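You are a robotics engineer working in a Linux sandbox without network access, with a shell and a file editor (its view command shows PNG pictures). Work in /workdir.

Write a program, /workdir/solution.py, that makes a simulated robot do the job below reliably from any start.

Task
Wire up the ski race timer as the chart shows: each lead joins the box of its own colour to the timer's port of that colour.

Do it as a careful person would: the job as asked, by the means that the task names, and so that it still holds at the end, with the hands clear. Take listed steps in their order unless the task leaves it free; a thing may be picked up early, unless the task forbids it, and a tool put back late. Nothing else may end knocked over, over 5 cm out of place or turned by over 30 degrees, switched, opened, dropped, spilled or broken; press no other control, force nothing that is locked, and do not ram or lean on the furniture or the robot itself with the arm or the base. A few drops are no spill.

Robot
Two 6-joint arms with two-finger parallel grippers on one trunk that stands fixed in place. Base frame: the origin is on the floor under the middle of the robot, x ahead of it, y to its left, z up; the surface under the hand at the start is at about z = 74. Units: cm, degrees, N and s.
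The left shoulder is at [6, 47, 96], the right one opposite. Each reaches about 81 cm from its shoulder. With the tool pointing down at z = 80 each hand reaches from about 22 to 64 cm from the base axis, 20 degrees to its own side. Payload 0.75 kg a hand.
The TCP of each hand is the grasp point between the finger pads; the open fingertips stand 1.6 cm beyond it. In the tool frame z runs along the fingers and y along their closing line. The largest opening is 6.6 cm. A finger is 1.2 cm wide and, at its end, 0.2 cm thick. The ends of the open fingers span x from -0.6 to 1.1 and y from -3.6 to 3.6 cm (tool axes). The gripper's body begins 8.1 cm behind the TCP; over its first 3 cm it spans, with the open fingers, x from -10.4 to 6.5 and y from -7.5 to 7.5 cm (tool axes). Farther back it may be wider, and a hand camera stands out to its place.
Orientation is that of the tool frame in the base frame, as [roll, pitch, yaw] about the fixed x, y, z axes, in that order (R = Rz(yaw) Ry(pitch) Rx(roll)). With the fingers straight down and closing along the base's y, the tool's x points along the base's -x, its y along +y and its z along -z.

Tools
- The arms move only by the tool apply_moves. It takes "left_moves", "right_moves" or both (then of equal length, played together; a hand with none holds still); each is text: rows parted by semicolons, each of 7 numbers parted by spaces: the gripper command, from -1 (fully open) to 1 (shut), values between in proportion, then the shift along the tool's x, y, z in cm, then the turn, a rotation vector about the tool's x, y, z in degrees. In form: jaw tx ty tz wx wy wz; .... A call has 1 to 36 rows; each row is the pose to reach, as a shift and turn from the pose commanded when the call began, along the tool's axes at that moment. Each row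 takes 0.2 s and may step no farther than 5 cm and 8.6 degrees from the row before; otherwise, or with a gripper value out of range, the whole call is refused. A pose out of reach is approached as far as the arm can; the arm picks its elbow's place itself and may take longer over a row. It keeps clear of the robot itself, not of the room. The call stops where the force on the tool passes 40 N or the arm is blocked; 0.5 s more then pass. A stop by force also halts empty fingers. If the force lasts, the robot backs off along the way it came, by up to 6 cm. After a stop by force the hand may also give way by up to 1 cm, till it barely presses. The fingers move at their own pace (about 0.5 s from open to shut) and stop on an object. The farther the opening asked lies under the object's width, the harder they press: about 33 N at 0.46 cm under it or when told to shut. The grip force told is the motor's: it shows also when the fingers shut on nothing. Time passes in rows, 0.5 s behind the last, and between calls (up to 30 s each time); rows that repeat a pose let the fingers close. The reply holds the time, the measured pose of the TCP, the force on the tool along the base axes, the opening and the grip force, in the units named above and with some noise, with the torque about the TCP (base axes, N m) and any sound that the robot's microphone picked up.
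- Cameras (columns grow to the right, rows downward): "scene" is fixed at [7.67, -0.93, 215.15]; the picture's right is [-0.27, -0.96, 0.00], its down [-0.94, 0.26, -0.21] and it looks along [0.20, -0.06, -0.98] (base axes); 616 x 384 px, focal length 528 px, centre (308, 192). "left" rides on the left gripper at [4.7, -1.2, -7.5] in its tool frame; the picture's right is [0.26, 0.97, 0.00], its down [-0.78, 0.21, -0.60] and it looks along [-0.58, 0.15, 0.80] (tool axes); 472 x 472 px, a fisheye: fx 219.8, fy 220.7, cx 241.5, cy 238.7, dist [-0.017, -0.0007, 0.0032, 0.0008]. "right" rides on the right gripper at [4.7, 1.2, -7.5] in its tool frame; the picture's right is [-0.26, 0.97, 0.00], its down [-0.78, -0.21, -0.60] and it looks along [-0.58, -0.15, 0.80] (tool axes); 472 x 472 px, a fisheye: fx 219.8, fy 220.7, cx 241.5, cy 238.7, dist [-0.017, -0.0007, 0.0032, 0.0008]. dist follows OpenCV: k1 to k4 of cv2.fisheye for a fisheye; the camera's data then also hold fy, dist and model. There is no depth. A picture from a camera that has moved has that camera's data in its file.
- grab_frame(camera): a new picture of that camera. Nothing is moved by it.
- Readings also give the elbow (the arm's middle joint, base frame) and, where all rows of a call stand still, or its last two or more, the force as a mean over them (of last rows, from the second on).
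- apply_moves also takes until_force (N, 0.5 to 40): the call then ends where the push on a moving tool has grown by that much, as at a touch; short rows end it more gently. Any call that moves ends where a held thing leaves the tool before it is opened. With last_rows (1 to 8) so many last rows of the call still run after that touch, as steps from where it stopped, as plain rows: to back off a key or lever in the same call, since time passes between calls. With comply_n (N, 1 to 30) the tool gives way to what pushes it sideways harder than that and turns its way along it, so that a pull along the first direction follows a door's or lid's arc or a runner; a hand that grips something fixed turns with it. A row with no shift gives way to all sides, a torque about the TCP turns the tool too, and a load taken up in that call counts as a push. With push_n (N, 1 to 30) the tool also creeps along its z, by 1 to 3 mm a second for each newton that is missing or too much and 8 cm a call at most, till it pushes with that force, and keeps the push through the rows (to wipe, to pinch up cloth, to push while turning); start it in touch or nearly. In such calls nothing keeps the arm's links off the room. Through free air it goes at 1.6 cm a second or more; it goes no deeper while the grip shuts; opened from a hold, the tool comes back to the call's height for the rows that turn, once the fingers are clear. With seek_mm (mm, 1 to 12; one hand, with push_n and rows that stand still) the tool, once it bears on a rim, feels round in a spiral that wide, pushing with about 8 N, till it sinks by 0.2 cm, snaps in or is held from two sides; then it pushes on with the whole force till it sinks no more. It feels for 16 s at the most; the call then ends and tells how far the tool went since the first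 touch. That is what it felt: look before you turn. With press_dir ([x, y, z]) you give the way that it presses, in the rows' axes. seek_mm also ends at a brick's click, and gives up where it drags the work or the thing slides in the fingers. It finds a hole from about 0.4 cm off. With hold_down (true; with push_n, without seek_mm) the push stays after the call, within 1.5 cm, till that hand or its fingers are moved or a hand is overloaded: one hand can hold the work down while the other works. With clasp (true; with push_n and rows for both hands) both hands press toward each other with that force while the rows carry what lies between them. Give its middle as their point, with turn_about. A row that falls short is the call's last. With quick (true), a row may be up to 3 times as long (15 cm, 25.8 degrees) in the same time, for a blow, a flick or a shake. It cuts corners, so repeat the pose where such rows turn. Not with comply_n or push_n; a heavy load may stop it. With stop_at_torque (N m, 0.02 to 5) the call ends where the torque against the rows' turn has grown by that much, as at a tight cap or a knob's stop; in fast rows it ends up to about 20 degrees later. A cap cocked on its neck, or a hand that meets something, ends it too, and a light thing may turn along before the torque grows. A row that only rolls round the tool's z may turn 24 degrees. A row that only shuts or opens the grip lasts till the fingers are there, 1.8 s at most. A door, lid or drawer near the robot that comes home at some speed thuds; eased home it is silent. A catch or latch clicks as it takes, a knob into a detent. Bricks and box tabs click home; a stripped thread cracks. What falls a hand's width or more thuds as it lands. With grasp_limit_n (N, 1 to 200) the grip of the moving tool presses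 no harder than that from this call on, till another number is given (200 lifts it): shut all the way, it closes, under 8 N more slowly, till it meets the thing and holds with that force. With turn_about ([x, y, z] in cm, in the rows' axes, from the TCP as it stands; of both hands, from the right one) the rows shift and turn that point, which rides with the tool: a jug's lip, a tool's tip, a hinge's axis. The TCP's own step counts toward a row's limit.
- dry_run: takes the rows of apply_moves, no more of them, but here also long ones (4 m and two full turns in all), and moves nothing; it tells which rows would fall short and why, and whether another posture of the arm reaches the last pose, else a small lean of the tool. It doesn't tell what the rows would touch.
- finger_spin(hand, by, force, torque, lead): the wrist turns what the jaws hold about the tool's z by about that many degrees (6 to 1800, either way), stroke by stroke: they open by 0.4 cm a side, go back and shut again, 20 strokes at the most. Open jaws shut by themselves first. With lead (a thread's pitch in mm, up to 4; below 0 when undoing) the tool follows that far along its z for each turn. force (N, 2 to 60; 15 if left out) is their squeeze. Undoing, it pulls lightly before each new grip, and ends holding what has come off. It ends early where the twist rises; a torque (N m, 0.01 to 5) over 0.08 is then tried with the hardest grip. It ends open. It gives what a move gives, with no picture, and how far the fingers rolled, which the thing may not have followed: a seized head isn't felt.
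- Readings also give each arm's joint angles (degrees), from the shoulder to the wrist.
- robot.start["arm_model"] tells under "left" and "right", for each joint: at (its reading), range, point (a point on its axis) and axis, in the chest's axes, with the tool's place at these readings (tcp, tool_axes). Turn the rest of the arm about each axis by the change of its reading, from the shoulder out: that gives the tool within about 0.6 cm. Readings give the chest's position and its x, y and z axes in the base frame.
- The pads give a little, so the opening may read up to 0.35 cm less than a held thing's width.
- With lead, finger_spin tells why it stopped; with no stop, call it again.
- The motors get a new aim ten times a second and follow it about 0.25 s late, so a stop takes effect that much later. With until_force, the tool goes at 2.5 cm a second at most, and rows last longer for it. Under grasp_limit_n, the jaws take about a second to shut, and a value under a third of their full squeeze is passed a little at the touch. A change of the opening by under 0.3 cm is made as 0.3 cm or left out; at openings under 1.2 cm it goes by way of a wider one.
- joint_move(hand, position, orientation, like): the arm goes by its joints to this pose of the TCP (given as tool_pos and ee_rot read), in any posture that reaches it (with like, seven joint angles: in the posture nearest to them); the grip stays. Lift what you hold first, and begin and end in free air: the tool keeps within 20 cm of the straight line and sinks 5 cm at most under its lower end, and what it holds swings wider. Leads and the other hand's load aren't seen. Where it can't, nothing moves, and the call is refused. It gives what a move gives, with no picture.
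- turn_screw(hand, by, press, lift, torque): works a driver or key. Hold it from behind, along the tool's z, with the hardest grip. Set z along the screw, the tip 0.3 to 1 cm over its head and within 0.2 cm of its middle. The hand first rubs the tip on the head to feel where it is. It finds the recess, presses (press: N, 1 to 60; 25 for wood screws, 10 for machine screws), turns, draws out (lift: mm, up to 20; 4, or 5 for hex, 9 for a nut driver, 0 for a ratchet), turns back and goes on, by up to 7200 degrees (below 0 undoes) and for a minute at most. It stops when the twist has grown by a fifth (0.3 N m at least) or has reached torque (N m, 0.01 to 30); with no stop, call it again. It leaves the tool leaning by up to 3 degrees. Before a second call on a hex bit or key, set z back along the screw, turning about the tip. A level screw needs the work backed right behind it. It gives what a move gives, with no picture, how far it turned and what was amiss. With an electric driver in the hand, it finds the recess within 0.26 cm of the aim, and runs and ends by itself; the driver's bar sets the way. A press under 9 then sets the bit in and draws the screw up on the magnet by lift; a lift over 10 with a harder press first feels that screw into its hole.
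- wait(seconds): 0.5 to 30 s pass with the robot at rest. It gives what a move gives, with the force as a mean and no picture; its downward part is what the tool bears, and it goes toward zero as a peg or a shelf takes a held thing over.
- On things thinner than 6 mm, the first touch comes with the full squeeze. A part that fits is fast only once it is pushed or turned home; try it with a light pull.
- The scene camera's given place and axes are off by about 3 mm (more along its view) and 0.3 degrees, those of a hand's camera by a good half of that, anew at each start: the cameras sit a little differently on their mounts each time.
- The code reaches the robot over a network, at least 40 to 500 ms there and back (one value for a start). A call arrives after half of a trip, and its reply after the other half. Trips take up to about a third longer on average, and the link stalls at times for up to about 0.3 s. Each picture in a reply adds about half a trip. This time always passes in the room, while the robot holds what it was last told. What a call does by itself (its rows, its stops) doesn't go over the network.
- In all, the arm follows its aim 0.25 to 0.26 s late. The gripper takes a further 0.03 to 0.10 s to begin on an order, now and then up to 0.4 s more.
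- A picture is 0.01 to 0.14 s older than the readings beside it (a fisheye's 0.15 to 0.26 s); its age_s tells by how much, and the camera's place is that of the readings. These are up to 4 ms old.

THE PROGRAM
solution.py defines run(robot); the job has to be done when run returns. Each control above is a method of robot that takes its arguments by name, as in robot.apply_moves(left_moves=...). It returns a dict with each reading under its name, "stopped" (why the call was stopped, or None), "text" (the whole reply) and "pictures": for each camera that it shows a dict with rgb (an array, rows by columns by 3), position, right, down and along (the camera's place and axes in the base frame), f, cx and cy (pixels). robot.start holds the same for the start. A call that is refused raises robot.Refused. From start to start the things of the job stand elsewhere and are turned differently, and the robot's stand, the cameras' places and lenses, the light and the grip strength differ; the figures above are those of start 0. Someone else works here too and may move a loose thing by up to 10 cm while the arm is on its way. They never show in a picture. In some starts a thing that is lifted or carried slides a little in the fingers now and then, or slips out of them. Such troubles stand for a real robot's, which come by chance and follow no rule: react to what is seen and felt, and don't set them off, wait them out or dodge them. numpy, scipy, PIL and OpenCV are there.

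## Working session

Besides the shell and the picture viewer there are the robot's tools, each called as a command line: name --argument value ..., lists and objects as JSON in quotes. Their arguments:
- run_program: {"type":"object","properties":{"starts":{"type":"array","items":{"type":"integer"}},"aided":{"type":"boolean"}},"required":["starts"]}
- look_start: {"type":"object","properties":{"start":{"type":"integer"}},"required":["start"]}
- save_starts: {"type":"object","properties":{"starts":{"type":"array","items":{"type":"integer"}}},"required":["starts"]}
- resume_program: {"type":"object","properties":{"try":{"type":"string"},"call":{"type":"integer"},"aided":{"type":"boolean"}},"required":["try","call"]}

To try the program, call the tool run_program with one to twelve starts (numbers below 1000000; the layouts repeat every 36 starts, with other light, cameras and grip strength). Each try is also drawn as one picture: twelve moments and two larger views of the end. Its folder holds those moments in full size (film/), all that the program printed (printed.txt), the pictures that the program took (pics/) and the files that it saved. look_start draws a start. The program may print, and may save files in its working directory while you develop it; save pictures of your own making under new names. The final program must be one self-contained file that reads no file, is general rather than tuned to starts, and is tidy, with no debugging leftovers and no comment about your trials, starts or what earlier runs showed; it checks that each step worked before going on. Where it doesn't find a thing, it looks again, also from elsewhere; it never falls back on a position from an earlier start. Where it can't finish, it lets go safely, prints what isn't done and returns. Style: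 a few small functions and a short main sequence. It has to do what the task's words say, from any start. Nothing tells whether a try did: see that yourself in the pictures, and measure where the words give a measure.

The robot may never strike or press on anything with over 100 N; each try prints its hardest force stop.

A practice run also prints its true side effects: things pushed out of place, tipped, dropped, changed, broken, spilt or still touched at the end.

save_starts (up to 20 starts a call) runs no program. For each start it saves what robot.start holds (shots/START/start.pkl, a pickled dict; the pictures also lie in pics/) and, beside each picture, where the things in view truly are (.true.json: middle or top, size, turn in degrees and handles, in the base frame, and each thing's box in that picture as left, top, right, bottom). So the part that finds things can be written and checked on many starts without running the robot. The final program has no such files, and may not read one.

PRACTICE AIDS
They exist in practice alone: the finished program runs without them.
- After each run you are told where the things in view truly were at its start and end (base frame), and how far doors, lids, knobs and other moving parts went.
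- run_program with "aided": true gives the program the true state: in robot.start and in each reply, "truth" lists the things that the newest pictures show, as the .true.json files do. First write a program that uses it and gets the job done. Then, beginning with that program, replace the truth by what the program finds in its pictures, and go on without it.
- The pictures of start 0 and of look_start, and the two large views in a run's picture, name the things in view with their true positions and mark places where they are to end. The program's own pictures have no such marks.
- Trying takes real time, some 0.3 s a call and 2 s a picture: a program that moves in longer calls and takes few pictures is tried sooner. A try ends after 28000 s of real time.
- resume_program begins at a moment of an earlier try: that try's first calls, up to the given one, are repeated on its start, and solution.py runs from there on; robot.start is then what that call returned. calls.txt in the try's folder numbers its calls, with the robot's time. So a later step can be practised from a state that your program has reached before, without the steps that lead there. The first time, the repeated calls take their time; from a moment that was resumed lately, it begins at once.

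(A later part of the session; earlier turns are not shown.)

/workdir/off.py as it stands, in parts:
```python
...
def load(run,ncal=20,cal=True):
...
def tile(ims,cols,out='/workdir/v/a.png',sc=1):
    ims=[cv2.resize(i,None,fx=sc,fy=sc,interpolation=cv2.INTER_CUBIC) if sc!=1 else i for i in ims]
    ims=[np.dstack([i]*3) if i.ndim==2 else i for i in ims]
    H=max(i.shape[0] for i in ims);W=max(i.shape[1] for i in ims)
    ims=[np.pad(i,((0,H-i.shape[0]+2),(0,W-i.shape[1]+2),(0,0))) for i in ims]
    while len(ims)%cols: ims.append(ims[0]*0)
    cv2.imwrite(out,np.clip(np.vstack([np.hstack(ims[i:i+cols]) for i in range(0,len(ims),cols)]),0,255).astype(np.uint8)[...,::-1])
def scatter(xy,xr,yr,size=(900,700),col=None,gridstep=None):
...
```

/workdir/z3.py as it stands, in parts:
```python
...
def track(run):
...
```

```bash
cd /workdir && python3 - <<'E'
import pickle,re
for run in ['009','010','011','012','013','014','015']:
    st,lg=pickle.load(open(f'runs/{run}_start2/log.pkl','rb'))
    keys=set()
    for n,(nm,kw,r) in enumerate(lg):
        if not isinstance(r,dict): continue
        keys|=set(r.keys())
        t=r.get('text','')
        for l in t.split('\n'):
            if re.search('click|sound|heard|micro|thud|snap',l,re.I): print(run,n+1,l)
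    print(run,len(lg),sorted(keys))
st,lg=pickle.load(open(f'runs/015_start2/log.pkl','rb'))
for n in range(158,len(lg)):
    nm,kw,r=lg[n]
    print(n+1,nm,{k:(v if not k.endswith('moves') else v[-70:]) for k,v in kw.items()})
    if nm!='grab_frame': print('   ',[l for l in r['text'].split('\n') if not l.startswith('right') and not l.startswith('chest')])
E
cat runs/015_start2/printed.txt; ls runs/015_start2 runs/015_start2/film; cat exp7.py
```

```text
009 108 ['chest axes', 'chest position', 'left hand out of reach, approached as far as the arm can', "left joints allow a turn about the tool's z of", 'left_contact_force', 'left_ee_rot', 'left_elbow', 'left_grip_force', 'left_joint angles', 'left_mean force', 'left_tool_pos', 'left_torque', 'left_width', 'pictures', "right joints allow a turn about the tool's z of", 'right_contact_force', 'right_ee_rot', 'right_elbow', 'right_grip_force', 'right_joint angles', 'right_mean force', 'right_tool_pos', 'right_torque', 'right_width', 'stopped', 'stopped in row 1 (left hand)', 'stopped in row 2 (left hand)', 'stops so far', 'taken', 'text', 'time_s']
010 113 ['chest axes', 'chest position', 'left hand out of reach, approached as far as the arm can', "left joints allow a turn about the tool's z of", 'left_contact_force', 'left_ee_rot', 'left_elbow', 'left_grip_force', 'left_joint angles', 'left_mean force', 'left_tool_pos', 'left_torque', 'left_width', 'pictures', "right joints allow a turn about the tool's z of", 'right_contact_force', 'right_ee_rot', 'right_elbow', 'right_grip_force', 'right_joint angles', 'right_mean force', 'right_tool_pos', 'right_torque', 'right_width', 'stopped', 'stopped in row 1 (left hand)', 'stops so far', 'taken', 'text', 'time_s']
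011 99 ['chest axes', 'chest position', 'left hand out of reach, approached as far as the arm can', "left joints allow a turn about the tool's z of", 'left_contact_force', 'left_ee_rot', 'left_elbow', 'left_grip_force', 'left_joint angles', 'left_mean force', 'left_tool_pos', 'left_torque', 'left_width', 'pictures', "right joints allow a turn about the tool's z of", 'right_contact_force', 'right_ee_rot', 'right_elbow', 'right_grip_force', 'right_joint angles', 'right_mean force', 'right_tool_pos', 'right_torque', 'right_width', 'stopped', 'stopped in row 1 (left hand)', 'stopped in row 3 (left hand)', 'stops so far', 'taken', 'text', 'the left tool went since the first touch', 'time_s']
012 146 ['chest axes', 'chest position', 'left hand out of reach, approached as far as the arm can', "left joints allow a turn about the tool's z of", 'left_contact_force', 'left_ee_rot', 'left_elbow', 'left_grip_force', 'left_joint angles', 'left_mean force', 'left_tool_pos', 'left_torque', 'left_width', 'pictures', "right joints allow a turn about the tool's z of", 'right_contact_force', 'right_ee_rot', 'right_elbow', 'right_grip_force', 'right_joint angles', 'right_mean force', 'right_tool_pos', 'right_torque', 'right_width', 'stopped', 'stopped in row 1 (left hand)', 'stops so far', 'taken', 'text', 'time_s']
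013 175 ['chest axes', 'chest position', 'left hand out of reach, approached as far as the arm can', "left joints allow a turn about the tool's z of", 'left_contact_force', 'left_ee_rot', 'left_elbow', 'left_grip_force', 'left_joint angles', 'left_mean force', 'left_tool_pos', 'left_torque', 'left_width', 'pictures', "right joints allow a turn about the tool's z of", 'right_contact_force', 'right_ee_rot', 'right_elbow', 'right_grip_force', 'right_joint angles', 'right_mean force', 'right_tool_pos', 'right_torque', 'right_width', 'stopped', 'stopped in row 1 (left hand)', 'stops so far', 'taken', 'text', 'time_s']
014 155 ['chest axes', 'chest position', 'left hand out of reach, approached as far as the arm can', "left joints allow a turn about the tool's z of", 'left_contact_force', 'left_ee_rot', 'left_elbow', 'left_grip_force', 'left_joint angles', 'left_mean force', 'left_tool_pos', 'left_torque', 'left_width', 'pictures', "right joints allow a turn about the tool's z of", 'right_contact_force', 'right_ee_rot', 'right_elbow', 'right_grip_force', 'right_joint angles', 'right_mean force', 'right_tool_pos', 'right_torque', 'right_width', 'stopped', 'stopped in row 1 (left hand)', 'stopped in row 2 (left hand)', 'stops so far', 'taken', 'text', 'time_s']
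015 177 ['chest axes', 'chest position', 'left hand out of reach, approached as far as the arm can', "left joints allow a turn about the tool's z of", 'left_contact_force', 'left_ee_rot', 'left_elbow', 'left_grip_force', 'left_joint angles', 'left_mean force', 'left_tool_pos', 'left_torque', 'left_width', 'pictures', "right joints allow a turn about the tool's z of", 'right_contact_force', 'right_ee_rot', 'right_elbow', 'right_grip_force', 'right_joint angles', 'right_mean force', 'right_tool_pos', 'right_torque', 'right_width', 'stopped', 'stopped in row 1 (left hand)', 'stopped in row 2 (left hand)', 'stopped in row 4 (left hand)', 'stopped in row 5 (left hand)', 'stops so far', 'taken', 'text', 'time_s']
159 apply_moves {'left_moves': '0.8273 0.9003 0.5964;0.0909 0.9087 0.2870 2.2433 -0.8273 0.9003 0.5964'}
    ['time_s: 216.0', 'left_tool_pos: [44.32, 2.08, 79.34]', 'left_ee_rot: [-179.5, 30.8, 178.3]', 'left_contact_force: [-6.7, 9.6, 1.5]', 'left_torque: [0.07, 0.1, 0.04]', 'left_width: 3.04', 'left_grip_force: 0.0', 'left_joint angles: [57.7, 48.8, 0.0, 70.7, -34.8, 47.3, 76.9]', 'left_elbow: [20.19, 24.61, 111.31]', "left joints allow a turn about the tool's z of: [250.0, -90.0]", 'stops so far: 3, the hardest at 40 N']
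160 apply_moves {'left_moves': '.2835 0.1036 0.3507;0.0909 0.1305 -0.0055 0.7822 -0.2835 0.1036 0.3507'}
    ['time_s: 217.2', 'left_tool_pos: [44.71, 2.0, 78.62]', 'left_ee_rot: [-179.9, 30.8, 177.8]', 'left_contact_force: [-5.9, 9.3, 1.9]', 'left_torque: [0.15, 0.01, 0.06]', 'left_width: 3.04', 'left_grip_force: 0.0', 'left_joint angles: [57.4, 50.2, 0.0, 69.6, -34.9, 47.1, 76.4]', 'left_elbow: [20.51, 24.4, 110.61]', "left joints allow a turn about the tool's z of: [250.0, -100.0]", 'stops so far: 3, the hardest at 40 N']
161 apply_moves {'left_moves': '453 0.0942 -0.0798;0.0909 -0.1425 0.0593 0.1574 -0.1453 0.0942 -0.0798'}
    ['time_s: 218.5', 'left_tool_pos: [44.87, 1.87, 78.57]', 'left_ee_rot: [-179.9, 30.9, 177.7]', 'left_contact_force: [-7.1, 10.3, 2.1]', 'left_torque: [-0.14, -0.09, -0.11]', 'left_width: 3.04', 'left_grip_force: 0.1', 'left_joint angles: [57.3, 50.5, 0.0, 69.0, -34.9, 47.1, 76.1]', 'left_elbow: [20.5, 24.3, 110.49]', "left joints allow a turn about the tool's z of: [250.0, -100.0]", 'stops so far: 3, the hardest at 40 N']
162 apply_moves {'left_moves': '0000 0.0000 -0.0000;1.0000 -0.0000 0.0000 0.0000 0.0000 0.0000 -0.0000'}
    ['time_s: 220.1', 'left_tool_pos: [44.88, 1.9, 78.54]', 'left_ee_rot: [180.0, 30.7, 177.7]', 'left_contact_force: [-7.7, 10.8, 3.3]', 'left_mean force: [-7.15, 9.28, 2.61]', 'left_torque: [-0.15, -0.11, -0.15]', 'left_width: 1.22', 'left_grip_force: 32.7', 'left_joint angles: [57.3, 50.6, 0.0, 68.8, -34.5, 47.4, 75.8]', 'left_elbow: [20.6, 24.29, 110.39]', "left joints allow a turn about the tool's z of: [250.0, -100.0]", 'stops so far: 3, the hardest at 40 N']
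163 grab_frame {'camera': 'left'}
164 apply_moves {'left_moves': '000 0.0000 -0.0000;1.0000 -0.0000 0.0000 0.0000 -0.0000 0.0000 -0.0000', 'push_n': 6, 'press_dir': [-0.8660254037844387, 0.0, 0.4999999999999999]}
    ['time_s: 222.6', 'left_tool_pos: [44.92, 1.86, 78.54]', 'left_ee_rot: [-180.0, 30.3, 178.2]', 'left_contact_force: [-11.4, 11.5, 5.6]', 'left_mean force: [-13.6, 14.73, 5.71]', 'left_torque: [-0.07, -0.13, 0.13]', 'left_width: 1.22', 'left_grip_force: 33.2', 'left_joint angles: [57.2, 50.9, 0.0, 67.9, -33.8, 48.2, 75.5]', 'left_elbow: [20.59, 24.29, 110.29]', "left joints allow a turn about the tool's z of: [250.0, -100.0]", 'stops so far: 3, the hardest at 40 N']
165 grab_frame {'camera': 'left'}
166 apply_moves {'left_moves': '0000 0.0000 -0.0000;1.0000 -0.0000 0.0000 0.0000 0.0000 0.0000 -0.0000', 'push_n': 12, 'press_dir': [-0.8660254037844387, 0.0, 0.4999999999999999]}
    ['time_s: 225.1', 'left_tool_pos: [44.95, 1.85, 78.5]', 'left_ee_rot: [179.8, 29.9, 178.4]', 'left_contact_force: [-20.1, 19.0, 10.0]', 'left_mean force: [-19.57, 19.73, 9.05]', 'left_torque: [-0.16, -0.13, 0.01]', 'left_width: 1.21', 'left_grip_force: 33.0', 'left_joint angles: [57.2, 51.2, 0.0, 67.3, -33.3, 48.7, 75.1]', 'left_elbow: [20.7, 24.19, 110.11]', "left joints allow a turn about the tool's z of: [250.0, -100.0]", 'stops so far: 3, the hardest at 40 N']
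167 grab_frame {'camera': 'left'}
168 apply_moves {'left_moves': '0000 0.0000 -0.0000;1.0000 0.0000 0.0000 0.0000 -0.0000 0.0000 -0.0000', 'push_n': 18, 'press_dir': [-0.8660254037844387, 0.0, 0.4999999999999999]}
    ['time_s: 227.3', 'left_tool_pos: [44.93, 1.85, 78.51]', 'left_ee_rot: [179.3, 29.6, 178.3]', 'left_contact_force: [-2.6, 2.3, 3.5]', 'left_mean force: [-23.48, 23.06, 11.12]', 'left_torque: [-0.17, 0.04, -0.09]', 'left_width: 1.21', 'left_grip_force: 33.2', 'left_joint angles: [57.2, 51.6, 0.0, 66.5, -32.8, 49.8, 74.5]', 'left_elbow: [20.7, 24.1, 109.99]', "left joints allow a turn about the tool's z of: [250.0, -100.0]", 'stops so far: 4, the hardest at 40 N', 'stopped in row 5 (left hand): the force on the tool passed its limit at 40 N (the readings are from after the stop); the commanded pose is now the measured one']
169 grab_frame {'camera': 'left'}
170 apply_moves {'left_moves': '0000 -0.0000 0.0000;1.0000 0.0000 0.0000 -0.0000 0.0000 -0.0000 0.0000', 'push_n': 24, 'press_dir': [-0.8660254037844387, 0.0, 0.4999999999999999]}
    ['time_s: 229.4', 'left_tool_pos: [44.99, 1.84, 78.53]', 'left_ee_rot: [178.2, 28.3, 178.7]', 'left_contact_force: [0.6, -3.5, 3.7]', 'left_mean force: [-13.69, 14.76, 3.91]', 'left_torque: [-0.04, 0.03, 0.04]', 'left_width: 1.21', 'left_grip_force: 33.1', 'left_joint angles: [57.1, 52.6, 0.0, 63.9, -31.0, 52.5, 73.0]', 'left_elbow: [20.89, 24.01, 109.47]', "left joints allow a turn about the tool's z of: [240.0, -100.0]", 'stops so far: 5, the hardest at 40 N', 'stopped in row 4 (left hand): the force on the tool passed its limit at 40 N (the readings are from after the stop); the commanded pose is now the measured one']
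171 grab_frame {'camera': 'left'}
172 apply_moves {'left_moves': '0000 -0.0000 0.0000;1.0000 0.0000 0.0000 0.0000 -0.0000 -0.0000 0.0000', 'push_n': 30, 'press_dir': [-0.8660254037844387, 0.0, 0.4999999999999999]}
    ['time_s: 231.5', 'left_tool_pos: [45.16, 1.87, 78.42]', 'left_ee_rot: [177.6, 27.1, 179.1]', 'left_contact_force: [3.0, -6.3, 6.6]', 'left_mean force: [-12.52, 11.62, 5.18]', 'left_torque: [0.26, 0.32, 0.16]', 'left_width: 1.21', 'left_grip_force: 33.0', 'left_joint angles: [56.7, 53.6, 0.0, 61.8, -29.3, 54.5, 71.5]', 'left_elbow: [21.21, 23.89, 109.01]', "left joints allow a turn about the tool's z of: [240.0, -100.0]", 'stops so far: 6, the hardest at 40 N', 'stopped in row 5 (left hand): the force on the tool passed its limit at 40 N (the readings are from after the stop); the commanded pose is now the measured one']
173 grab_frame {'camera': 'left'}
174 apply_moves {'left_moves': '00 -0.0000 -0.0000;0.0909 0.0000 -0.0000 0.0000 0.0000 -0.0000 -0.0000'}
    ['time_s: 233.4', 'left_tool_pos: [45.1, 1.82, 78.19]', 'left_ee_rot: [178.0, 27.0, 178.8]', 'left_contact_force: [5.0, -7.9, -1.6]', 'left_mean force: [4.57, -7.44, -0.46]', 'left_torque: [0.17, 0.06, 0.1]', 'left_width: 2.99', 'left_grip_force: 0.2', 'left_joint angles: [56.7, 53.5, 0.0, 62.3, -29.3, 53.6, 71.4]', 'left_elbow: [21.19, 23.9, 109.1]', "left joints allow a turn about the tool's z of: [240.0, -100.0]", 'stops so far: 6, the hardest at 40 N']
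175 grab_frame {'camera': 'left'}
176 apply_moves {'left_moves': '465 -3.6984 0.9387;0.0909 -0.7516 0.3324 -4.3291 2.9465 -3.6984 0.9387'}
    ['time_s: 235.9', 'left_tool_pos: [43.77, 2.38, 81.11]', 'left_ee_rot: [179.0, 30.0, 177.4]', 'left_contact_force: [6.8, -11.6, -3.0]', 'left_torque: [0.16, 0.08, 0.15]', 'left_width: 2.99', 'left_grip_force: 0.1', 'left_joint angles: [58.0, 46.6, 0.0, 71.0, -33.1, 50.3, 74.4]', 'left_elbow: [19.7, 25.0, 112.29]', "left joints allow a turn about the tool's z of: [250.0, -100.0]", 'stops so far: 6, the hardest at 40 N']
177 grab_frame {'camera': 'left'}
runs/015_start2:
calls.txt
dbg.txt
err.pkl
film
film.png
log.pkl
pics
printed.txt
solution.py

runs/015_start2/film:
00_189s.png
01_189s.png
02_200s.png
03_200s.png
04_200s.png
05_212s.png
06_212s.png
07_225s.png
08_225s.png
09_225s.png
10_237s.png
11_237s.png
def run(robot):
    arms=[Arm(robot,'left'),Arm(robot,'right')]
    park=lambda a: tool_pose((30,a.side*35,102),0,5)
    for a in arms: a.jump(park(a))
    views=[]
    for a in arms:
        views+=survey(a); a.move(park(a))
    dbg('cal',calibrate(arms,views),arms[0].error,arms[1].error, 'call',ncall(robot))
    a=arms[0]
    for lean in (0,30):
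        T=lambda z: tool_pose((41,35,z),-20,lean)
        a.jump(T(84));a.move(T(80)); a.grip(3)
        a.move(T(78)); b=a.lag()
        for z in np.arange(77,74.7,-.3):
            ok=a.move(T(z),bias=b); dbg(lean,round(z,2),a.pose()[:3,3],turn_of(inv(T(z))@a.pose()),a.reply['left_contact_force'],a.lag())
            if not ok: break
        a.move(T(84))
    dbg('call',ncall(robot))
    plug=pose((41.0,1.6+0.65,74.75),-88)
    G=lambda dz: plug@pose((0.0,0,dz))@tool_pose((0,0,0),0,30)
    a.jump(tool_pose((38,20,86),-50,30));a.move(G(7)); a.look()
    a.move(G(4)); b=a.lag(); a.look()
    a.move(G(2),bias=b); b=a.lag(); a.look()
    a.move(G(1.1),bias=b); dbg('at',(inv(plug)@a.pose())[:3,3]); a.look()
    dbg('width',a.grip(0)); dbg('at',(inv(plug)@a.pose())[:3,3]); a.look()
    a.move(G(6)); a.look()
    a.move(tool_pose((40,8,81),0,30),step=2); a.look()
    dbg('call',ncall(robot), a.reply['text'])
    held=inv(tool_pose((0,0,0),0,30))@pose((-0.45,0.12,-1.07))
    S=pose((49.15,2.88,78.91),0.5)
    at=lambda d,up=0,left=0: S@pose((d-4.5,left,up))@inv(held)     # d: depth of the tip in the socket
    def rep(tag):
        P=inv(S)@a.pose()@held
        dbg('##',tag,ncall(robot),'tip',apply(P,[4.5,0,0]),'rot',turn_of(P),'F',a.reply['left_contact_force'])
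    for up,left in ((0,0),(.12,0),(-.12,0),(0,.12),(0,-.12),(0,0)):
        dbg('## offset',up,left)
        a.move(at(-3.5,2.5),step=2);a.move(at(-2.5,1),step=2)
        for d,h in ((-1.9,.5),(-1.4,.15),(-1.,0),(-.7,0),(-.45,0),(-.2,0)):
            b=a.lag();a.move(at(d,up+h,left),bias=b)
        rep('near');a.look()
        for d in (0.05,.3,.55,.8):
            if d<.1: b=a.lag()
            a.move(at(d,up,left),bias=b); rep(d)
        if ncall(robot)==143: break
        a.look()
        a.move(at(-1.5,up,left),bias=b,step=.7);rep('back')
    for k,d in enumerate(np.arange(.9,3.2,.25)):
        b=a.lag();ok=a.move(at(d,-.25+.05*min(k,4),.18),bias=b); rep(d); dbg('##',a.lag(),a.reply['text'].split('\n')[21:])
        if k%3==2: a.look()
        if not ok: break
    for k,d in enumerate(np.arange(3.3,5.2,.25)):
        b=a.lag();ok=a.move(at(3.3,-.05,.18),bias=b); rep(d); dbg('##',a.lag(),a.reply['text'].split('\n')[21:])
        if k%3==2: a.look()
        if not ok: break
    a.look();a.grip(3);a.look();a.move(at(0,3),step=1);a.look()
    dbg('## regrasp')
    held=inv(tool_pose((0,0,0),0,30))@pose((0.35,-0.1,0))
    def say(tag): rep(tag); dbg('##   ',a.lag(),a.reply['left_width'],[l for l in a.reply['text'].split('\n')[17:] if l[:5] not in ('chest','right','left ','stops')])
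    a.jump(at(-1,4))
    for d,h in ((-.5,2),(0,1),(.5,.3),(.8,0),(1.1,-.05)):
        a.move(at(d,h),bias=a.lag()); say('app')
    a.grip(0); say('grip'); a.look()
    for n in (6,12,18,24,30):
        a.play([a.command]*6,push_n=n,press_dir=held[:3,0].tolist()); say(('push',n)); a.look()
    a.grip(3);a.look();a.move(at(0,4),step=1);a.look()
```

View /workdir/start0/pics/000_scene.png

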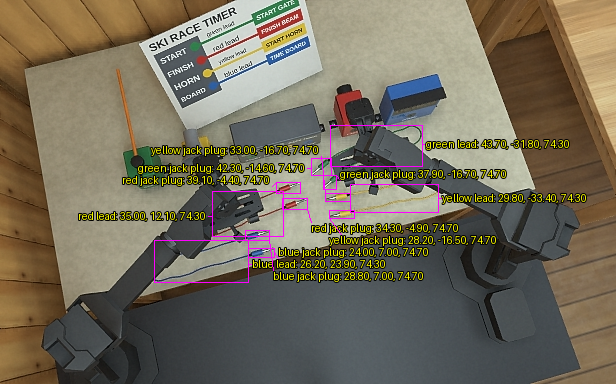

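```bash
cd /workdir && cat z3.py; cat t3.py t5.py; cat t1.py
```

```text
from off import *
def track(run):
    st,lg=pickle.load(open(f'/workdir/runs/{run}/log.pkl','rb'))
    rob=Fake(st);arms={h:Arm(rob,h) for h in('left','right')};out=[]
    for n,(nm,kw,r) in enumerate(lg):
        if not isinstance(r,dict) or nm=='grab_frame': continue
        for a in arms.values(): a.reply=r
        if nm=='joint_move':
            a=arms[kw['hand']];a.command=twist(kw['position'],Rotation.from_euler('xyz',kw['orientation'],degrees=True).as_rotvec(degrees=True))
        elif nm=='apply_moves':
            h='left' if 'left_moves' in kw else 'right';a=arms[h]
            row=np.array(kw[h+'_moves'].split(';')[-1].split(),float);a.command=a.command@twist(row[1:4],row[4:])
            if r['stopped']: a.command=a.reading(); continue
        else: continue
        q=a.angles();qc=a.inverse(a.command,q)
        if qc is None: continue
        J=a.forward(q)[1];tau=J.T@np.r_[np.array(r[a.hand+'_contact_force'])/100,r[a.hand+'_torque']]
        out.append((n+1,a.hand,q,qc-q,tau))
    return out
if __name__=='__main__':
    o=[x for r in ('009_start2','010_start2') for x in track(r) if abs(x[2][4])>20 and abs(x[3]).max()<8]
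    L=np.array([x[3] for x in o]);T=np.array([x[4] for x in o])
    for j in range(6):
        c=np.polyfit(np.radians(L[:,j]),-T[:,j],1);print(j,c,np.std(-T[:,j]-np.polyval(c,np.radians(L[:,j]))),np.std(T[:,j]))
    for x in track('010_start2')[-24:]: print(x[0],x[2],x[3],x[4])
from t1 import *
def at(img,px):
    return cv2.remap(img,np.ascontiguousarray(px,np.float32),None,cv2.INTER_LINEAR)
def at(img,px):
    c=np.moveaxis(px[...,::-1],-1,0)
    return np.stack([map_coordinates(img[...,k],c,order=1) for k in range(img.shape[2])],-1)
DIM=dict(R=.725,H=1.5,bev=.037,b0=.428,b1=.26,bl=1.045,pr=.23,pl=3.0)
def outline(T,view,D=DIM):
    """curves (n,9,3) of the plug's edges seen from the view"""
    R,H,bev=D['R'],D['H'],D['bev']
    e=apply(inv(T),view.pose[:3,3]);rho=np.hypot(e[1],e[2]);up=np.arctan2(e[2],e[1])
    s=np.linspace(0,1,9);curves=[]
    def add(x,r,a): curves.append(np.stack(np.broadcast_arrays(x,r*np.cos(up+a),r*np.sin(up+a)),-1))
    back=-1 if e[0]<0 else 1
    for g in (1,-1):
        add(-H+.2+s*(2*H-.4),R,g*np.arccos(R/rho)+0*s)
        add(-H-.3-s*(D['bl']-.4),D['b0']+(D['b1']-D['b0'])*(.3+s*(D['bl']-.4))/D['bl'],g*np.arccos(.35/rho)+0*s)
        add(H+1.3+s*1.4,D['pr'],g*np.arccos(.3/rho)+0*s)
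        add(-back*(H-bev),R-bev/2,g*(0.1+s*1.1))
        add(back*(H-bev),R-bev/2,g*(1.8+s*.6))
    add(-H-D['bl'],D['b1'],(s-.5)*2)
    if back<0: add(-H,D['b0'],(s-.5)*2.4)
    return apply(T,np.array(curves))
def edges(view,curves,d=1.):
    px=view.pixels(curves);t=np.gradient(px,axis=1);n=t[...,::-1]*[1,-1]/np.linalg.norm(t,axis=-1,keepdims=True)
    return np.linalg.norm(at(view.soft,px+d*n)-at(view.soft,px-d*n),axis=-1)
def best(f,steps,tol=.003):
    n=len(steps);r=minimize(f,np.zeros(n),method='Nelder-Mead',options=dict(initial_simplex=np.r_[np.zeros((1,n)),np.diag(steps)],xatol=tol,fatol=1e-3,maxfev=3000))
    return r.x,r.fun
def fit(T,vs,D=DIM,ds=(3,1.5,1)):
    for d in ds:
        mv=lambda x:T@pose(x[:3],x[3]*20,x[4]*20)
        x,f=best(lambda x:-np.mean([np.sqrt(edges(v,outline(mv(x),v,D),d)+3).mean() for v in vs]),[.05*d]*5);T=mv(x)
    return T,-f
def draw(v,T,D=DIM,sc=5,r=60):
    c=np.round(v.pixels(apply(T,[.3,0,0]))).astype(int)
    im=cv2.resize(np.pad((255*(v.rgb/255.)**.6).astype(np.uint8),((r,r),(r,r),(0,0)))[c[1]:c[1]+2*r,c[0]:c[0]+2*r],None,fx=sc,fy=sc,interpolation=cv2.INTER_CUBIC)
    for p in v.pixels(outline(T,v,D)).reshape(-1,2): cv2.circle(im,tuple(np.round((p-c+r+.5)*sc-.5).astype(int).tolist()),1,(0,255,255),-1)
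    return im[::-1,::-1]
def soften(views):
    for v in views: v.soft=cv2.GaussianBlur(v.rgb.astype(np.float32),(0,0),.7)
if __name__=='__main__':
    arms,views,lg=load('011_start2');soften(views)
    R1=pose((41.25,2.75,75),-88)
    ims=[]
    for ks in ((3,4,20,21,22,23),(20,21,22,23),(3,4,13,14),(4,21),(4,23),(23,),(21,),(20,)):
        T,f=fit(R1,[views[k] for k in ks]);print(ks,T[:3,3],yaw_of(T),np.degrees(T[2,0]).round(2),f)
        if len(ks)==6: ims+=[draw(views[k],T,sc=4) for k in (4,20,21,23)];T0=T
    tool=lambda v:v.arm.forward(v.angles+v.arm.error[:6])[0]@pose()@inv(tool_pose((0,0,0),0,30))
    for k in (23,24,25,26,27,29):
        v=views[k];cam=inv(tool(views[24]))@views[24].pose
        T,f=fit(v.pose@inv(views[24].pose)@T0,[v]);H=cam@inv(v.pose)@T
        print(k,H[:3,3],yaw_of(H).round(2),np.degrees(H[2,0]).round(2),'tip',apply(H,[4.5,0,0]),f)
        if k in(24,25,26,27): ims.append(draw(v,T,sc=4))
    H=inv(tool(views[24]))@T0;print('table',H[:3,3],yaw_of(H).round(2),np.degrees(H[2,0]).round(2),'tip',apply(H,[4.5,0,0]))
    tile(ims,4)
from t3 import *
arms,views,lg=load(sys.argv[1]);soften(views)
S=pose((49.15,2.88,78.91),0.5)
held=inv(tool_pose((0,0,0),0,30))@pose((-0.45,0.12,-1.07))
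ims=[]
ang=np.linspace(.3,3.6,18).reshape(2,9)
def disc(S,r): return apply(S,np.stack([0*ang,r*np.cos(ang),r*np.sin(ang)],-1))
for v in views[25:]:
    tool=v.arm.forward(v.angles+v.arm.error[:6])[0]
    T=tool@held if v.reply['left_width']<2 else T
    T,f=fit(T,[v]);held=inv(tool)@T;H=tool_pose((0,0,0),0,30)@held;P=inv(S)@T
    x,g=best(lambda x:-edges(v,disc(S@pose((0,x[0],x[1])),1.45+x[2])).mean(),[.05,.05,.03])
    print(v.n,'hand',H[:3,3],yaw_of(H).round(1),np.degrees(H[2,0]).round(1),'| socket: tip',apply(P,[4.5,0,0]),yaw_of(P).round(1),np.degrees(P[2,0]).round(1),round(f,2),'disc',x)
    ims.append(draw(v,T,sc=3))
tile(ims,5)
for nm,kw,r in lg[-9:]: print(nm,r['text'].split('\n')[17:])
from off import *
def grid(a,b):
    return np.stack(np.meshgrid(a,b,indexing='ij'),-1)
def white(views):
    P=np.concatenate([grid(np.arange(24,42,.5),np.arange(-35,35,.5)),np.full((36,140,1),TABLE)],-1)
    c=np.concatenate([v.sample(v.rgb,P)[v.sample(v.arm.unhidden,P)>0] for v in views])
    return np.median(c,0)
def tints(v):
    r,g,b=np.moveaxis((v.rgb/v.arm.white).astype(np.float32),2,0)
    top=np.maximum(np.maximum(r,g),b)+0.15
    return np.clip(np.dstack([g-np.maximum(r,b),r-np.maximum(1.3*g,b),np.minimum(r,g)-b,b-np.maximum(r,g)])/top[...,None],0,1)
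if __name__=='__main__':
    arms,views,lg=load(sys.argv[1]);views=views[:20]
    for a in arms: a.white=white([v for v in views if v.arm is a]); print(a.white)
    for v in views: v.tints=tints(v)
    tile([views[k].rgb[::-1,::-1] for k in (3,14)]+[views[k].tints[::-1,::-1,c]*400 for c in range(4) for k in (3,14)],4)
    t=time.time()
    ys,zs,xs=np.arange(-56,56,.25),np.arange(75,82,.25),np.arange(40,62,.5)
    rad=np.hypot(*np.moveaxis(grid(np.arange(-2.25,2.3,.25),np.arange(-2.25,2.3,.25)),2,0))
    disc=((rad>.4)&(rad<1.3))*1.;ring=((rad>1.6)&(rad<2.2))*1.
    K=(disc/disc.sum()-ring/ring.sum()).astype(np.float32)
    R=[]
    for x in xs:
        P=np.insert(grid(ys,zs),0,x,axis=2);S=0;W=1e-3
        for v in views:
            d=P-v.pose[:3,3]
            w=v.sample(v.arm.unhidden,P)*np.maximum(d[...,0],0)/np.linalg.norm(d,axis=2)**2
            S=S+v.sample(v.tints,P)*w[...,None];W=W+w
        R.append(cv2.filter2D((S/W[...,None]).astype(np.float32),-1,K))
    R=np.array(R)[:,:,7:-7]
    print(time.time()-t)
    for c in range(4):
        for sg in (1,-1):
            i,j,k=np.unravel_index(np.argmax(sg*R[...,c]),R.shape[:3])
            r=sg*R[...,c].copy();best=r.max();r[:,max(j-12,0):j+12]=0
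            print(COLOURS[c],sg,xs[i],ys[j],zs[k+7],best,r.max())
```

```bash
cd /workdir && cat > z4.py <<'E'
from z3 import *
for hand in ('left','right'):
    o=[x for r in ('013_start2','015_start2','010_start2','012_start2') for x in track(r) if x[1]==hand and abs(x[2][4])>15 and abs(x[3]).max()<12]
    o=list({(tuple(np.round(x[2],3))):x for x in o if x[0]<163 or x[0]>176}.values())
    L=np.array([x[3] for x in o]);T=np.array([x[4] for x in o]);ims=[]
    for j in range(6):
        c=np.polyfit(L[:,j],-T[:,j],1);print(hand,j,len(o),'Nm/deg',c,'Nm/rad',np.degrees(c[0]).round(1),np.std(-T[:,j]-np.polyval(c,L[:,j])).round(3),np.std(T[:,j]).round(3))
        r=abs(T[:,j]).max()*1.1; l=abs(L[:,j]).max()*1.1
        ims.append(scatter(np.c_[L[:,j],-T[:,j]],(-l,l),(-r,r),(500,400),gridstep=(1,1 if r>1.5 else .2)))
    if hand=='left': tile(ims,3)
E
python3 z4.py
```

```text
left 0 193 Nm/deg [2.41 0.5 ] Nm/rad 138.2 0.717 1.453
left 1 193 Nm/deg [ 0.5  -0.04] Nm/rad 28.6 1.314 1.362
left 2 193 Nm/deg [ 3.7  -0.21] Nm/rad 211.7 1.229 2.307
left 3 193 Nm/deg [ 0.97 -0.03] Nm/rad 55.8 0.389 0.592
left 4 193 Nm/deg [ 0.33 -1.34] Nm/rad 19.0 1.433 1.438
left 5 193 Nm/deg [ 0.03 -0.01] Nm/rad 1.9 0.041 0.043
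right 0 11 Nm/deg [2.13 0.27] Nm/rad 121.9 0.549 0.701
right 1 11 Nm/deg [ 0.04 -0.24] Nm/rad 2.4 0.601 0.601
right 2 11 Nm/deg [3.93 1.31] Nm/rad 225.1 1.449 2.242
right 3 11 Nm/deg [ 0.15 -0.01] Nm/rad 8.8 0.125 0.136
right 4 11 Nm/deg [0.73 0.06] Nm/rad 42.1 1.333 1.346
right 5 11 Nm/deg [0.05 0.01] Nm/rad 2.7 0.025 0.029
```

View /workdir/v/a.png

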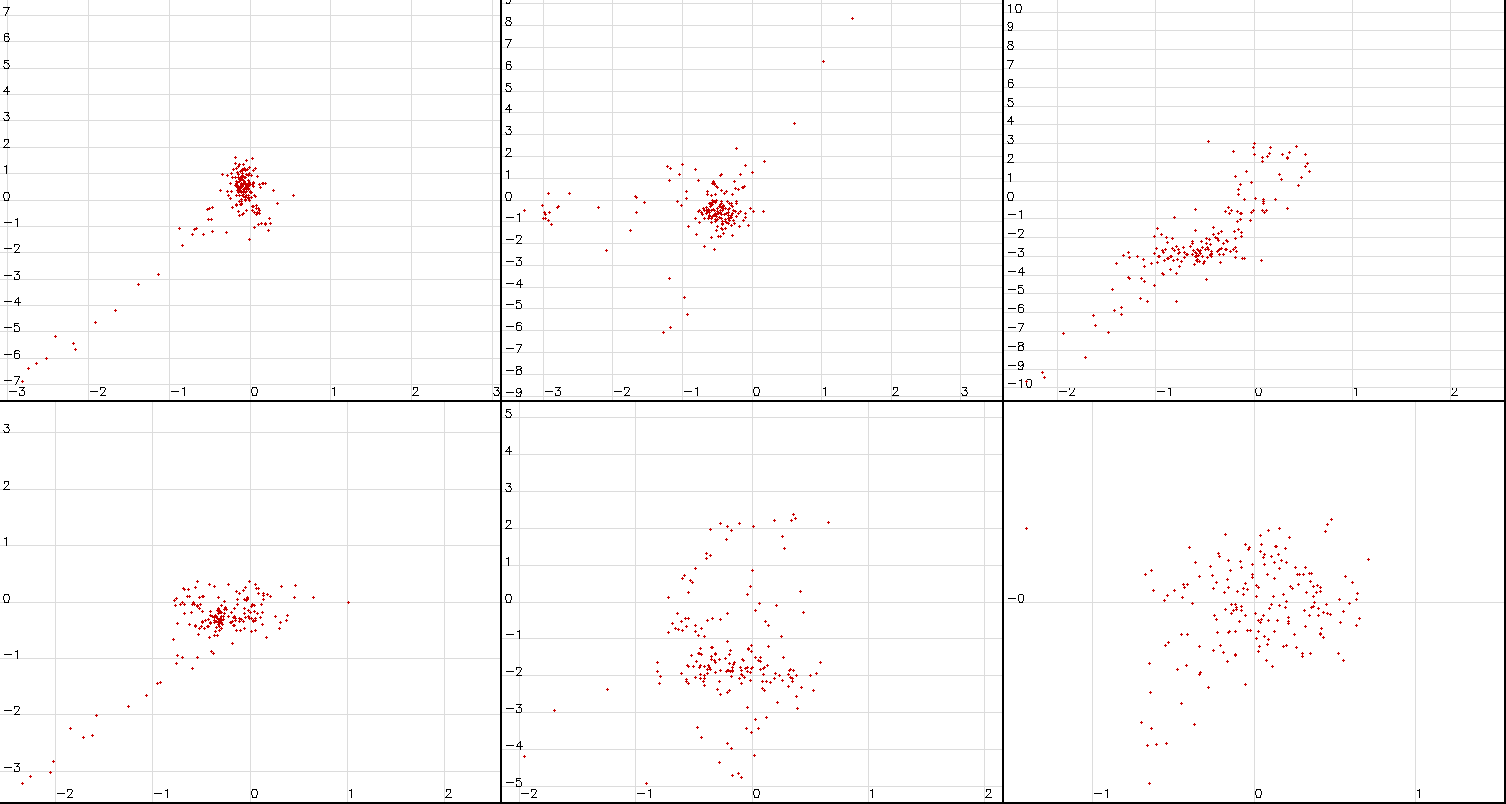

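```bash
cd /workdir && cat > z5.py <<'E'
from z3 import *
for r,lo,hi in (('013_start2',136,176),('014_start2',143,156),('010_start2',60,76)):
    print(r)
    st,lg=pickle.load(open(f'/workdir/runs/{r}/log.pkl','rb'))
    for x in track(r):
        if lo<=x[0]<=hi and r!='010_start2': print(x[0],x[2],'lag',x[3],'tau',-x[4],lg[x[0]-1][2]['left_contact_force'],lg[x[0]-1][2]['left_tool_pos'])
E
python3 z5.py; cat runs/013_start2/dbg.txt | tail -70 | cut -c1-200
```

```text
013_start2
136 [ 58.25  48.4   70.77 -34.87  48.    76.91] lag [-0.13 -0.43 -0.68 -0.11  0.11 -0.16] tau [ 0.76 -0.84 -2.92 -0.34 -1.78  0.04] [-5.9, 9.4, 1.4] [43.91, 1.88, 79.71]
137 [ 57.91  48.66  70.43 -34.94  47.97  76.64] lag [-0.11 -0.43 -0.88  0.37  0.35 -0.54] tau [ 0.9  -0.68 -3.13 -0.33 -2.08  0.01] [-6.7, 10.4, 2.1] [44.25, 2.0, 79.64]
138 [ 57.71  48.98  69.38 -33.75  48.57  75.28] lag [-0.11 -0.5  -0.55 -0.19  0.1   0.04] tau [ 0.77 -1.21 -3.29 -0.36 -1.97  0.05] [-6.5, 10.0, 1.0] [44.37, 1.86, 79.72]
140 [ 57.39  49.08  69.22 -34.05  48.38  75.18] lag [-0.02 -0.4  -0.59 -0.29  0.14  0.3 ] tau [ 0.41  0.28 -0.5  -0.07 -0.65 -0.05] [-1.3, 2.2, 1.5] [44.73, 1.98, 79.75]
141 [ 57.3   49.21  69.08 -34.05  48.4   75.01] lag [-0.16 -0.25 -0.98 -0.14  0.24  0.06] tau [ 0.16 -1.07 -3.34 -0.5  -1.98  0.04] [-7.9, 9.9, 1.4] [44.82, 2.01, 79.7]
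142 [ 57.2   49.64  68.47 -33.71  48.65  74.62] lag [-0.28 -0.41 -0.92 -0.31  0.11  0.04] tau [ 0.91 -1.53 -3.97 -0.5  -2.4  -0.02] [-8.1, 11.9, 1.1] [44.93, 1.97, 79.55]
143 [ 56.84  50.08  67.79 -33.45  48.79  74.05] lag [-0.15 -0.58 -0.79 -0.42  0.09  0.2 ] tau [ 0.55 -1.71 -3.91 -0.63 -2.33 -0.04] [-8.2, 10.8, 0.8] [45.27, 2.04, 79.43]
145 [ 58.7   50.12  71.61 -35.07  48.12  77.73] lag [ 0.09 -3.    0.17 -0.22 -0.21  0.27] tau [-0.46 -0.24  2.82  0.31  2.05 -0.04] [7.5, -10.6, -4.3] [43.07, 2.48, 77.54]
146 [ 60.98  46.64  74.68 -34.71  50.18  79.02] lag [-0.09 -3.26  0.52 -0.01 -0.27 -0.18] tau [-0.54 -0.48  2.41  0.36  2.11  0.06] [6.1, -8.9, -4.4] [40.76, 2.36, 79.26]
147 [ 60.14  46.57  74.31 -34.77  49.    78.77] lag [-0.21 -0.76 -0.59 -0.26 -0.35 -0.15] tau [ 0.86 -0.54 -1.63 -0.13 -1.23 -0.03] [-2.2, 4.8, 0.9] [41.6, 2.27, 79.56]
148 [ 59.36  46.73  72.39 -34.82  48.37  77.74] lag [-0.16 -0.42 -0.7  -0.33 -0.18  0.14] tau [ 1.05 -0.31 -2.77 -0.29 -2.02 -0.02] [-5.6, 9.7, 2.5] [42.77, 1.65, 80.47]
149 [ 58.97  47.95  71.24 -34.86  48.31  77.62] lag [-0.17 -0.44 -0.59 -0.27 -0.11  0.05] tau [ 1.18 -0.34 -3.   -0.31 -2.06 -0.02] [-6.2, 11.0, 2.6] [43.25, 1.63, 79.88]
150 [ 58.64  48.64  70.48 -34.81  48.36  77.2 ] lag [-0.23 -0.59 -0.51 -0.1  -0.08 -0.14] tau [ 0.31 -1.04 -3.29 -0.51 -2.    0.03] [-7.2, 9.7, 1.5] [43.61, 1.66, 79.6]
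151 [ 58.31  48.72  70.19 -34.68  48.46  76.74] lag [-0.24 -0.51 -0.74  0.13 -0.04 -0.36] tau [ 0.63 -1.42 -3.26 -0.4  -1.88  0.04] [-6.2, 9.3, 0.5] [43.91, 1.79, 79.66]
152 [ 57.94  48.91  69.49 -33.98  48.36  75.74] lag [-0.11 -0.37 -0.78 -0.2   0.2   0.01] tau [ 0.8  -0.99 -3.16 -0.36 -1.94  0.01] [-6.5, 10.1, 1.3] [44.23, 1.68, 79.77]
153 [ 57.75  49.22  69.06 -33.96  48.56  75.51] lag [-0.01 -0.28 -0.92 -0.39  0.36  0.21] tau [ 1.23 -0.61 -2.8  -0.26 -1.87 -0.02] [-5.5, 9.9, 1.8] [44.44, 1.75, 79.68]
155 [ 57.65  49.72  68.29 -34.37  49.2   75.67] lag [-0.05 -0.42 -0.82 -0.01 -0.01 -0.16] tau [ 1.51 -0.97 -3.22 -0.3  -2.11 -0.03] [-5.9, 11.0, 1.5] [44.72, 1.82, 79.63]
156 [ 57.66  50.02  67.69 -34.24  49.5   75.54] lag [-0.27 -0.45 -0.76  0.02 -0.19 -0.44] tau [ 0.3  -0.56 -3.55 -0.52 -2.38  0.  ] [-9.3, 11.9, 2.9] [44.8, 1.71, 79.63]
157 [ 57.63  50.29  67.23 -33.88  49.63  75.12] lag [-0.47 -0.45 -0.85 -0.18 -0.21 -0.43] tau [-0.75 -0.46 -3.69 -0.74 -2.45  0.01] [-11.4, 11.6, 3.4] [44.82, 1.61, 79.55]
158 [ 57.62  50.54  66.76 -33.51  49.82  74.69] lag [-0.69 -0.42 -0.93 -0.4  -0.27 -0.41] tau [-1.11 -1.12 -3.92 -0.88 -2.5   0.02] [-11.4, 10.4, 2.4] [44.83, 1.5, 79.5]
160 [ 58.84  50.64  70.21 -34.91  48.91  77.64] lag [ 0.19 -2.93  0.43 -0.42 -0.35  0.38] tau [-0.9   0.29  2.84  0.32  1.96  0.01] [6.3, -10.3, -3.0] [43.21, 2.11, 77.72]
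161 [ 60.81  46.34  74.92 -34.57  50.27  78.59] lag [ 0.07 -2.96  0.28 -0.14 -0.36  0.26] tau [-0.31 -0.85  1.1   0.18  1.27  0.03] [3.5, -5.0, -3.7] [40.83, 2.53, 79.41]
162 [ 60.11  46.29  74.18 -34.6   49.47  78.54] lag [-0.18 -0.49 -0.46 -0.43 -0.82  0.08] tau [ 0.56 -0.61 -2.65 -0.43 -1.87 -0.06] [-5.3, 7.8, 1.9] [41.64, 2.31, 79.87]
163 [ 59.28  46.71  73.01 -35.15  47.99  78.39] lag [-0.11 -0.31 -0.8  -0.25 -0.46 -0.22] tau [ 1.07 -1.01 -2.94 -0.41 -2.02 -0.06] [-4.9, 8.5, 1.3] [42.76, 1.88, 80.21]
164 [ 58.9   47.56  71.93 -35.13  48.01  77.87] lag [-0.12 -0.13 -1.    0.01 -0.28 -0.49] tau [ 1.55 -0.61 -3.11 -0.22 -2.36 -0.01] [-5.4, 10.4, 2.5] [43.24, 1.82, 79.94]
165 [ 58.52  48.47  70.89 -34.72  47.92  76.79] lag [-0.12 -0.31 -0.93  0.01 -0.01 -0.19] tau [ 0.75 -0.79 -3.08 -0.33 -2.03  0.05] [-6.3, 9.7, 1.9] [43.62, 1.74, 79.55]
166 [ 58.12  48.53  70.69 -34.45  47.86  76.2 ] lag [-0.01 -0.24 -1.26 -0.08  0.43  0.2 ] tau [ 1.3  -0.66 -2.64 -0.16 -1.86  0.01] [-4.6, 8.9, 1.7] [43.93, 1.89, 79.57]
167 [ 58.07  48.97  69.17 -34.26  48.98  76.26] lag [-0.07 -0.36 -0.59 -0.2  -0.15  0.12] tau [ 0.55 -0.93 -3.14 -0.39 -1.91  0.04] [-6.9, 10.0, 1.4] [44.24, 1.69, 79.9]
168 [ 57.89  49.36  68.98 -34.23  48.85  76.17] lag [-0.18 -0.6  -0.26 -0.19 -0.48 -0.27] tau [ 0.55 -0.72 -3.01 -0.38 -2.03  0.02] [-6.8, 9.5, 2.0] [44.38, 1.77, 79.61]
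170 [ 57.52  49.44  68.75 -34.32  48.22  75.34] lag [-0.15 -0.66 -0.22  0.05 -0.08 -0.24] tau [ 0.03  0.65  0.1   0.09 -0.3  -0.  ] [-0.7, 0.6, 1.6] [44.78, 1.72, 79.69]
171 [ 57.45  49.49  68.71 -34.16  48.16  75.09] lag [-0.31 -0.44 -0.72  0.05  0.1  -0.4 ] tau [-0.3   0.32 -0.53 -0.04 -0.62  0.04] [-2.4, 1.8, 1.6] [44.81, 1.73, 79.65]
172 [ 57.4   49.53  68.59 -33.82  48.15  74.61] lag [-0.47 -0.21 -1.14 -0.13  0.23 -0.33] tau [-0.44 -0.54 -3.8  -0.72 -2.48  0.  ] [-11.0, 11.9, 3.3] [44.81, 1.7, 79.63]
173 [ 57.39  49.89  67.98 -33.31  48.43  74.16] lag [-0.69 -0.29 -1.09 -0.48  0.08 -0.29] tau [-1.47 -0.89 -3.81 -0.88 -2.33  0.02] [-11.9, 10.2, 2.6] [44.81, 1.58, 79.52]
175 [ 58.59  50.02  71.49 -35.11  47.81  77.4 ] lag [ 0.21 -2.82  0.2  -0.1  -0.28  0.21] tau [-0.97 -0.76  2.23  0.1   1.87 -0.01] [6.0, -10.1, -4.7] [43.23, 2.36, 77.71]
014_start2
143 [ 56.84  50.08  67.79 -33.45  48.79  74.05] lag [-0.15 -0.58 -0.79 -0.42  0.09  0.2 ] tau [ 0.55 -1.71 -3.91 -0.63 -2.33 -0.04] [-8.2, 10.8, 0.8] [45.27, 2.04, 79.43]
144 [ 56.62  50.36  67.25 -33.41  48.88  73.89] lag [-0.09 -0.68 -0.48 -0.78 -0.29  0.59] tau [ 0.52 -2.15 -4.24 -0.67 -2.37 -0.  ] [-8.6, 11.3, 0.1] [45.55, 2.04, 79.44]
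145 [ 56.55  50.46  67.12 -33.62  48.76  74.22] lag [-0.18 -0.65 -0.61 -0.75 -0.39  0.2 ] tau [ 0.55 -0.61 -2.67 -0.39 -1.93  0.  ] [-6.2, 8.3, 2.1] [45.68, 2.03, 79.44]
146 [ 56.51  50.56  66.89 -33.44  48.93  74.1 ] lag [-0.46 -0.49 -1.09 -0.7  -0.47 -0.53] tau [-0.3  -1.65 -5.39 -0.98 -3.4  -0.04] [-14.2, 15.3, 2.8] [45.71, 2.02, 79.44]
148 [ 56.43  50.86  66.22 -32.94  49.47  73.03] lag [-0.87 -0.38 -1.47 -0.95 -0.91 -0.64] tau [-1.06 -0.89 -7.04 -1.45 -4.92 -0.09] [-21.7, 21.7, 6.8] [45.78, 2.0, 79.42]
152 [ 56.03  51.76  64.05 -30.86  51.15  70.99] lag [ 0.02  0.02 -0.25 -0.01  0.44  0.02] tau [ 0.11 -0.52 -0.72 -0.15 -0.27 -0.03] [-1.4, 2.0, -0.5] [45.99, 1.93, 79.37]
154 [ 57.4   47.94  68.27 -32.54  51.24  73.08] lag [ 0.19 -1.54  0.01 -0.05  0.35 -0.05] tau [-0.94 -0.13  2.99  0.25  2.38 -0.01] [7.7, -11.5, -3.6] [44.63, 2.15, 81.13]
010_start2
30 75.2 [40.34 34.72 80.2 ] [0.61 2.48 0.11] [-6.2, 1.7, 2.9] [  -0.79   18.74    0.7   128.1    20.65 -128.92]
30 74.9 [40.27 34.69 79.9 ] [ 0.73  2.85 -0.33] [-5.7, 3.4, 3.5] [  -0.81   18.84    0.71  124.85   21.27 -126.12]
call 70
at [0.02 0.13 1.42]
width 1.34
at [0.1  0.22 1.42]
call 85 time_s: 117.9
left_tool_pos: [39.14, 7.78, 79.52]
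left_ee_rot: [178.6, 29.3, 176.3]
left_contact_force: [-3.4, 5.7, 0.1]
left_torque: [-0.2, -0.01, -0.09]
left_width: 1.34
left_grip_force: 33.1
left_joint angles: [59.1, 36.8, 0.0, 93.8, -40.0, 40.3, 84.8]
left_elbow: [17.7, 27.51, 116.41]
right_tool_pos: [29.95, -35.13, 101.25]
right_ee_rot: [-179.2, 4.0, -179.9]
right_contact_force: [-0.6, 0.3, 0.7]
right_torque: [-0.05, 0.0, -0.02]
right_width: 6.6
right_grip_force: 0.0
right_joint angles: [28.4, -18.6, 0.0, 118.5, -2.7, 77.1, 28.8]
right_elbow: [2.51, -48.92, 126.31]
left joints allow a turn about the tool's z of: [260.0, -90.0]
chest position: [0.01, -0.01, 96.01]
chest axes: [[1.0, 0.0, 0.0], [0.0, 1.0, 0.0], [0.0, 0.0, 1.0]]
stops so far: 1, the hardest at 40 N
## offset 0 0
## near 93 tip [-0.29 -0.01 -0.04] rot [-0.16  0.23  0.19] F [-6.5, 10.2, 2.0]
## 0.05 95 tip [ 0.15 -0.03 -0.02] rot [-0.    0.14  0.08] F [-4.8, 7.6, 1.8]
## 0.3 96 tip [ 0.24  0.05 -0.05] rot [-0.    0.14  0.08] F [-8.6, 11.4, 3.0]
## 0.55 97 tip [ 0.25  0.04 -0.08] rot [0.   0.35 0.47] F [-12.0, 16.2, 4.8]
## 0.8 98 tip [ 0.25 -0.02 -0.27] rot [0.18 0.76 0.56] F [-16.0, 16.4, 4.5]
## back 100 tip [-1.41  0.51 -2.06] rot [1.7  1.14 0.26] F [6.3, -10.3, -5.2]
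## offset 0.12 0
## near 108 tip [-0.18  0.09  0.19] rot [-0.09 -0.08  0.04] F [-6.9, 9.3, 2.1]
## 0.05 110 tip [ 0.17 -0.19  0.14] rot [-0.27 -0.16 -0.17] F [-6.9, 9.9, 1.8]
## 0.3 111 tip [ 0.14 -0.29  0.11] rot [-0.27  0.05 -0.17] F [-9.3, 11.6, 2.7]
## 0.55 112 tip [ 0.13 -0.39 -0.  ] rot [-0.26  0.26 -0.18] F [-9.3, 10.1, 3.3]
## 0.8 113 tip [ 0.14 -0.54 -0.13] rot [-0.26  0.47 -0.39] F [-12.8, 11.9, 2.8]
## back 115 tip [-1.46  0.35 -1.96] rot [1.61 0.94 0.21] F [7.1, -11.2, -4.4]
## offset -0.12 0
## near 123 tip [-0.18  0.08 -0.06] rot [0.09 0.02 0.14] F [-6.2, 9.0, 1.3]
## 0.05 125 tip [ 0.11 -0.1  -0.14] rot [-0.    0.04 -0.01] F [-7.3, 10.1, 1.7]
## 0.3 126 tip [ 0.14 -0.15 -0.22] rot [-0.    0.14 -0.02] F [-8.7, 10.6, 2.4]
## 0.55 127 tip [ 0.15 -0.14 -0.23] rot [-0.17  0.14  0.28] F [-8.3, 6.2, 3.4]
## 0.8 128 tip [ 0.17 -0.26 -0.39] rot [-0.17  0.24 -0.02] F [-13.2, 12.5, 4.2]
## back 130 tip [-1.5   0.46 -2.21] rot [1.44 0.62 0.33] F [6.0, -9.0, -3.7]
## offset 0 0.12
## near 138 tip [-0.26  0.02  0.01] rot [ 0.01  0.33 -0.12] F [-6.5, 10.0, 1.0]
## 0.05 140 tip [0.1  0.15 0.06] rot [-0.    0.03 -0.11] F [-1.3, 2.2, 1.5]
## 0.3 141 tip [0.19 0.17 0.01] rot [ 0.08  0.03 -0.16] F [-7.9, 9.9, 1.4]
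## 0.55 142 tip [ 0.29  0.14 -0.15] rot [ 0.17  0.24 -0.12] F [-8.1, 11.9, 1.1]
## 0.8 143 tip [ 0.63  0.21 -0.28] rot [ 0.25  0.35 -0.07] F [-8.2, 10.8, 0.8]
## back 145 tip [-1.56  0.69 -2.19] rot [1.88 1.02 0.17] F [7.5, -10.6, -4.3]
## offset 0 -0.12
## near 153 tip [-0.19 -0.08 -0.01] rot [-0.08  0.13 -0.06] F [-5.5, 9.9, 1.8]
## 0.05 155 tip [ 0.09  0.02 -0.04] rot [ 0.34 -0.18  0.29] F [-5.9, 11.0, 1.5]
## 0.3 156 tip [ 0.17 -0.08 -0.04] rot [ 0.34 -0.17  0.39] F [-9.3, 11.9, 2.9]
## 0.55 157 tip [ 0.19 -0.19 -0.13] rot [0.34 0.04 0.28] F [-11.4, 11.6, 3.4]
## 0.8 158 tip [ 0.19 -0.31 -0.2 ] rot [0.34 0.25 0.17] F [-11.4, 10.4, 2.4]
## back 160 tip [-1.42  0.34 -2.  ] rot [1.78 0.84 0.41] F [6.3, -10.3, -3.0]
## offset 0 0
## near 168 tip [-0.25 -0.03 -0.07] rot [0.01 0.02 0.39] F [-6.8, 9.5, 2.0]
## 0.05 170 tip [ 0.16 -0.13  0.02] rot [-0.18 -0.27 -0.31] F [-0.7, 0.6, 1.6]
## 0.3 171 tip [ 0.19 -0.13 -0.02] rot [-0.18 -0.16 -0.41] F [-2.4, 1.8, 1.6]
## 0.55 172 tip [ 0.19 -0.17 -0.06] rot [-0.18  0.04 -0.62] F [-11.0, 11.9, 3.3]
## 0.8 173 tip [ 0.18 -0.3  -0.19] rot [-0.18  0.36 -0.63] F [-11.9, 10.2, 2.6]
## back 175 tip [-1.4   0.54 -2.01] rot [ 1.61  0.82 -0.18] F [6.0, -10.1, -4.7]
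real time 176 calls 175
```

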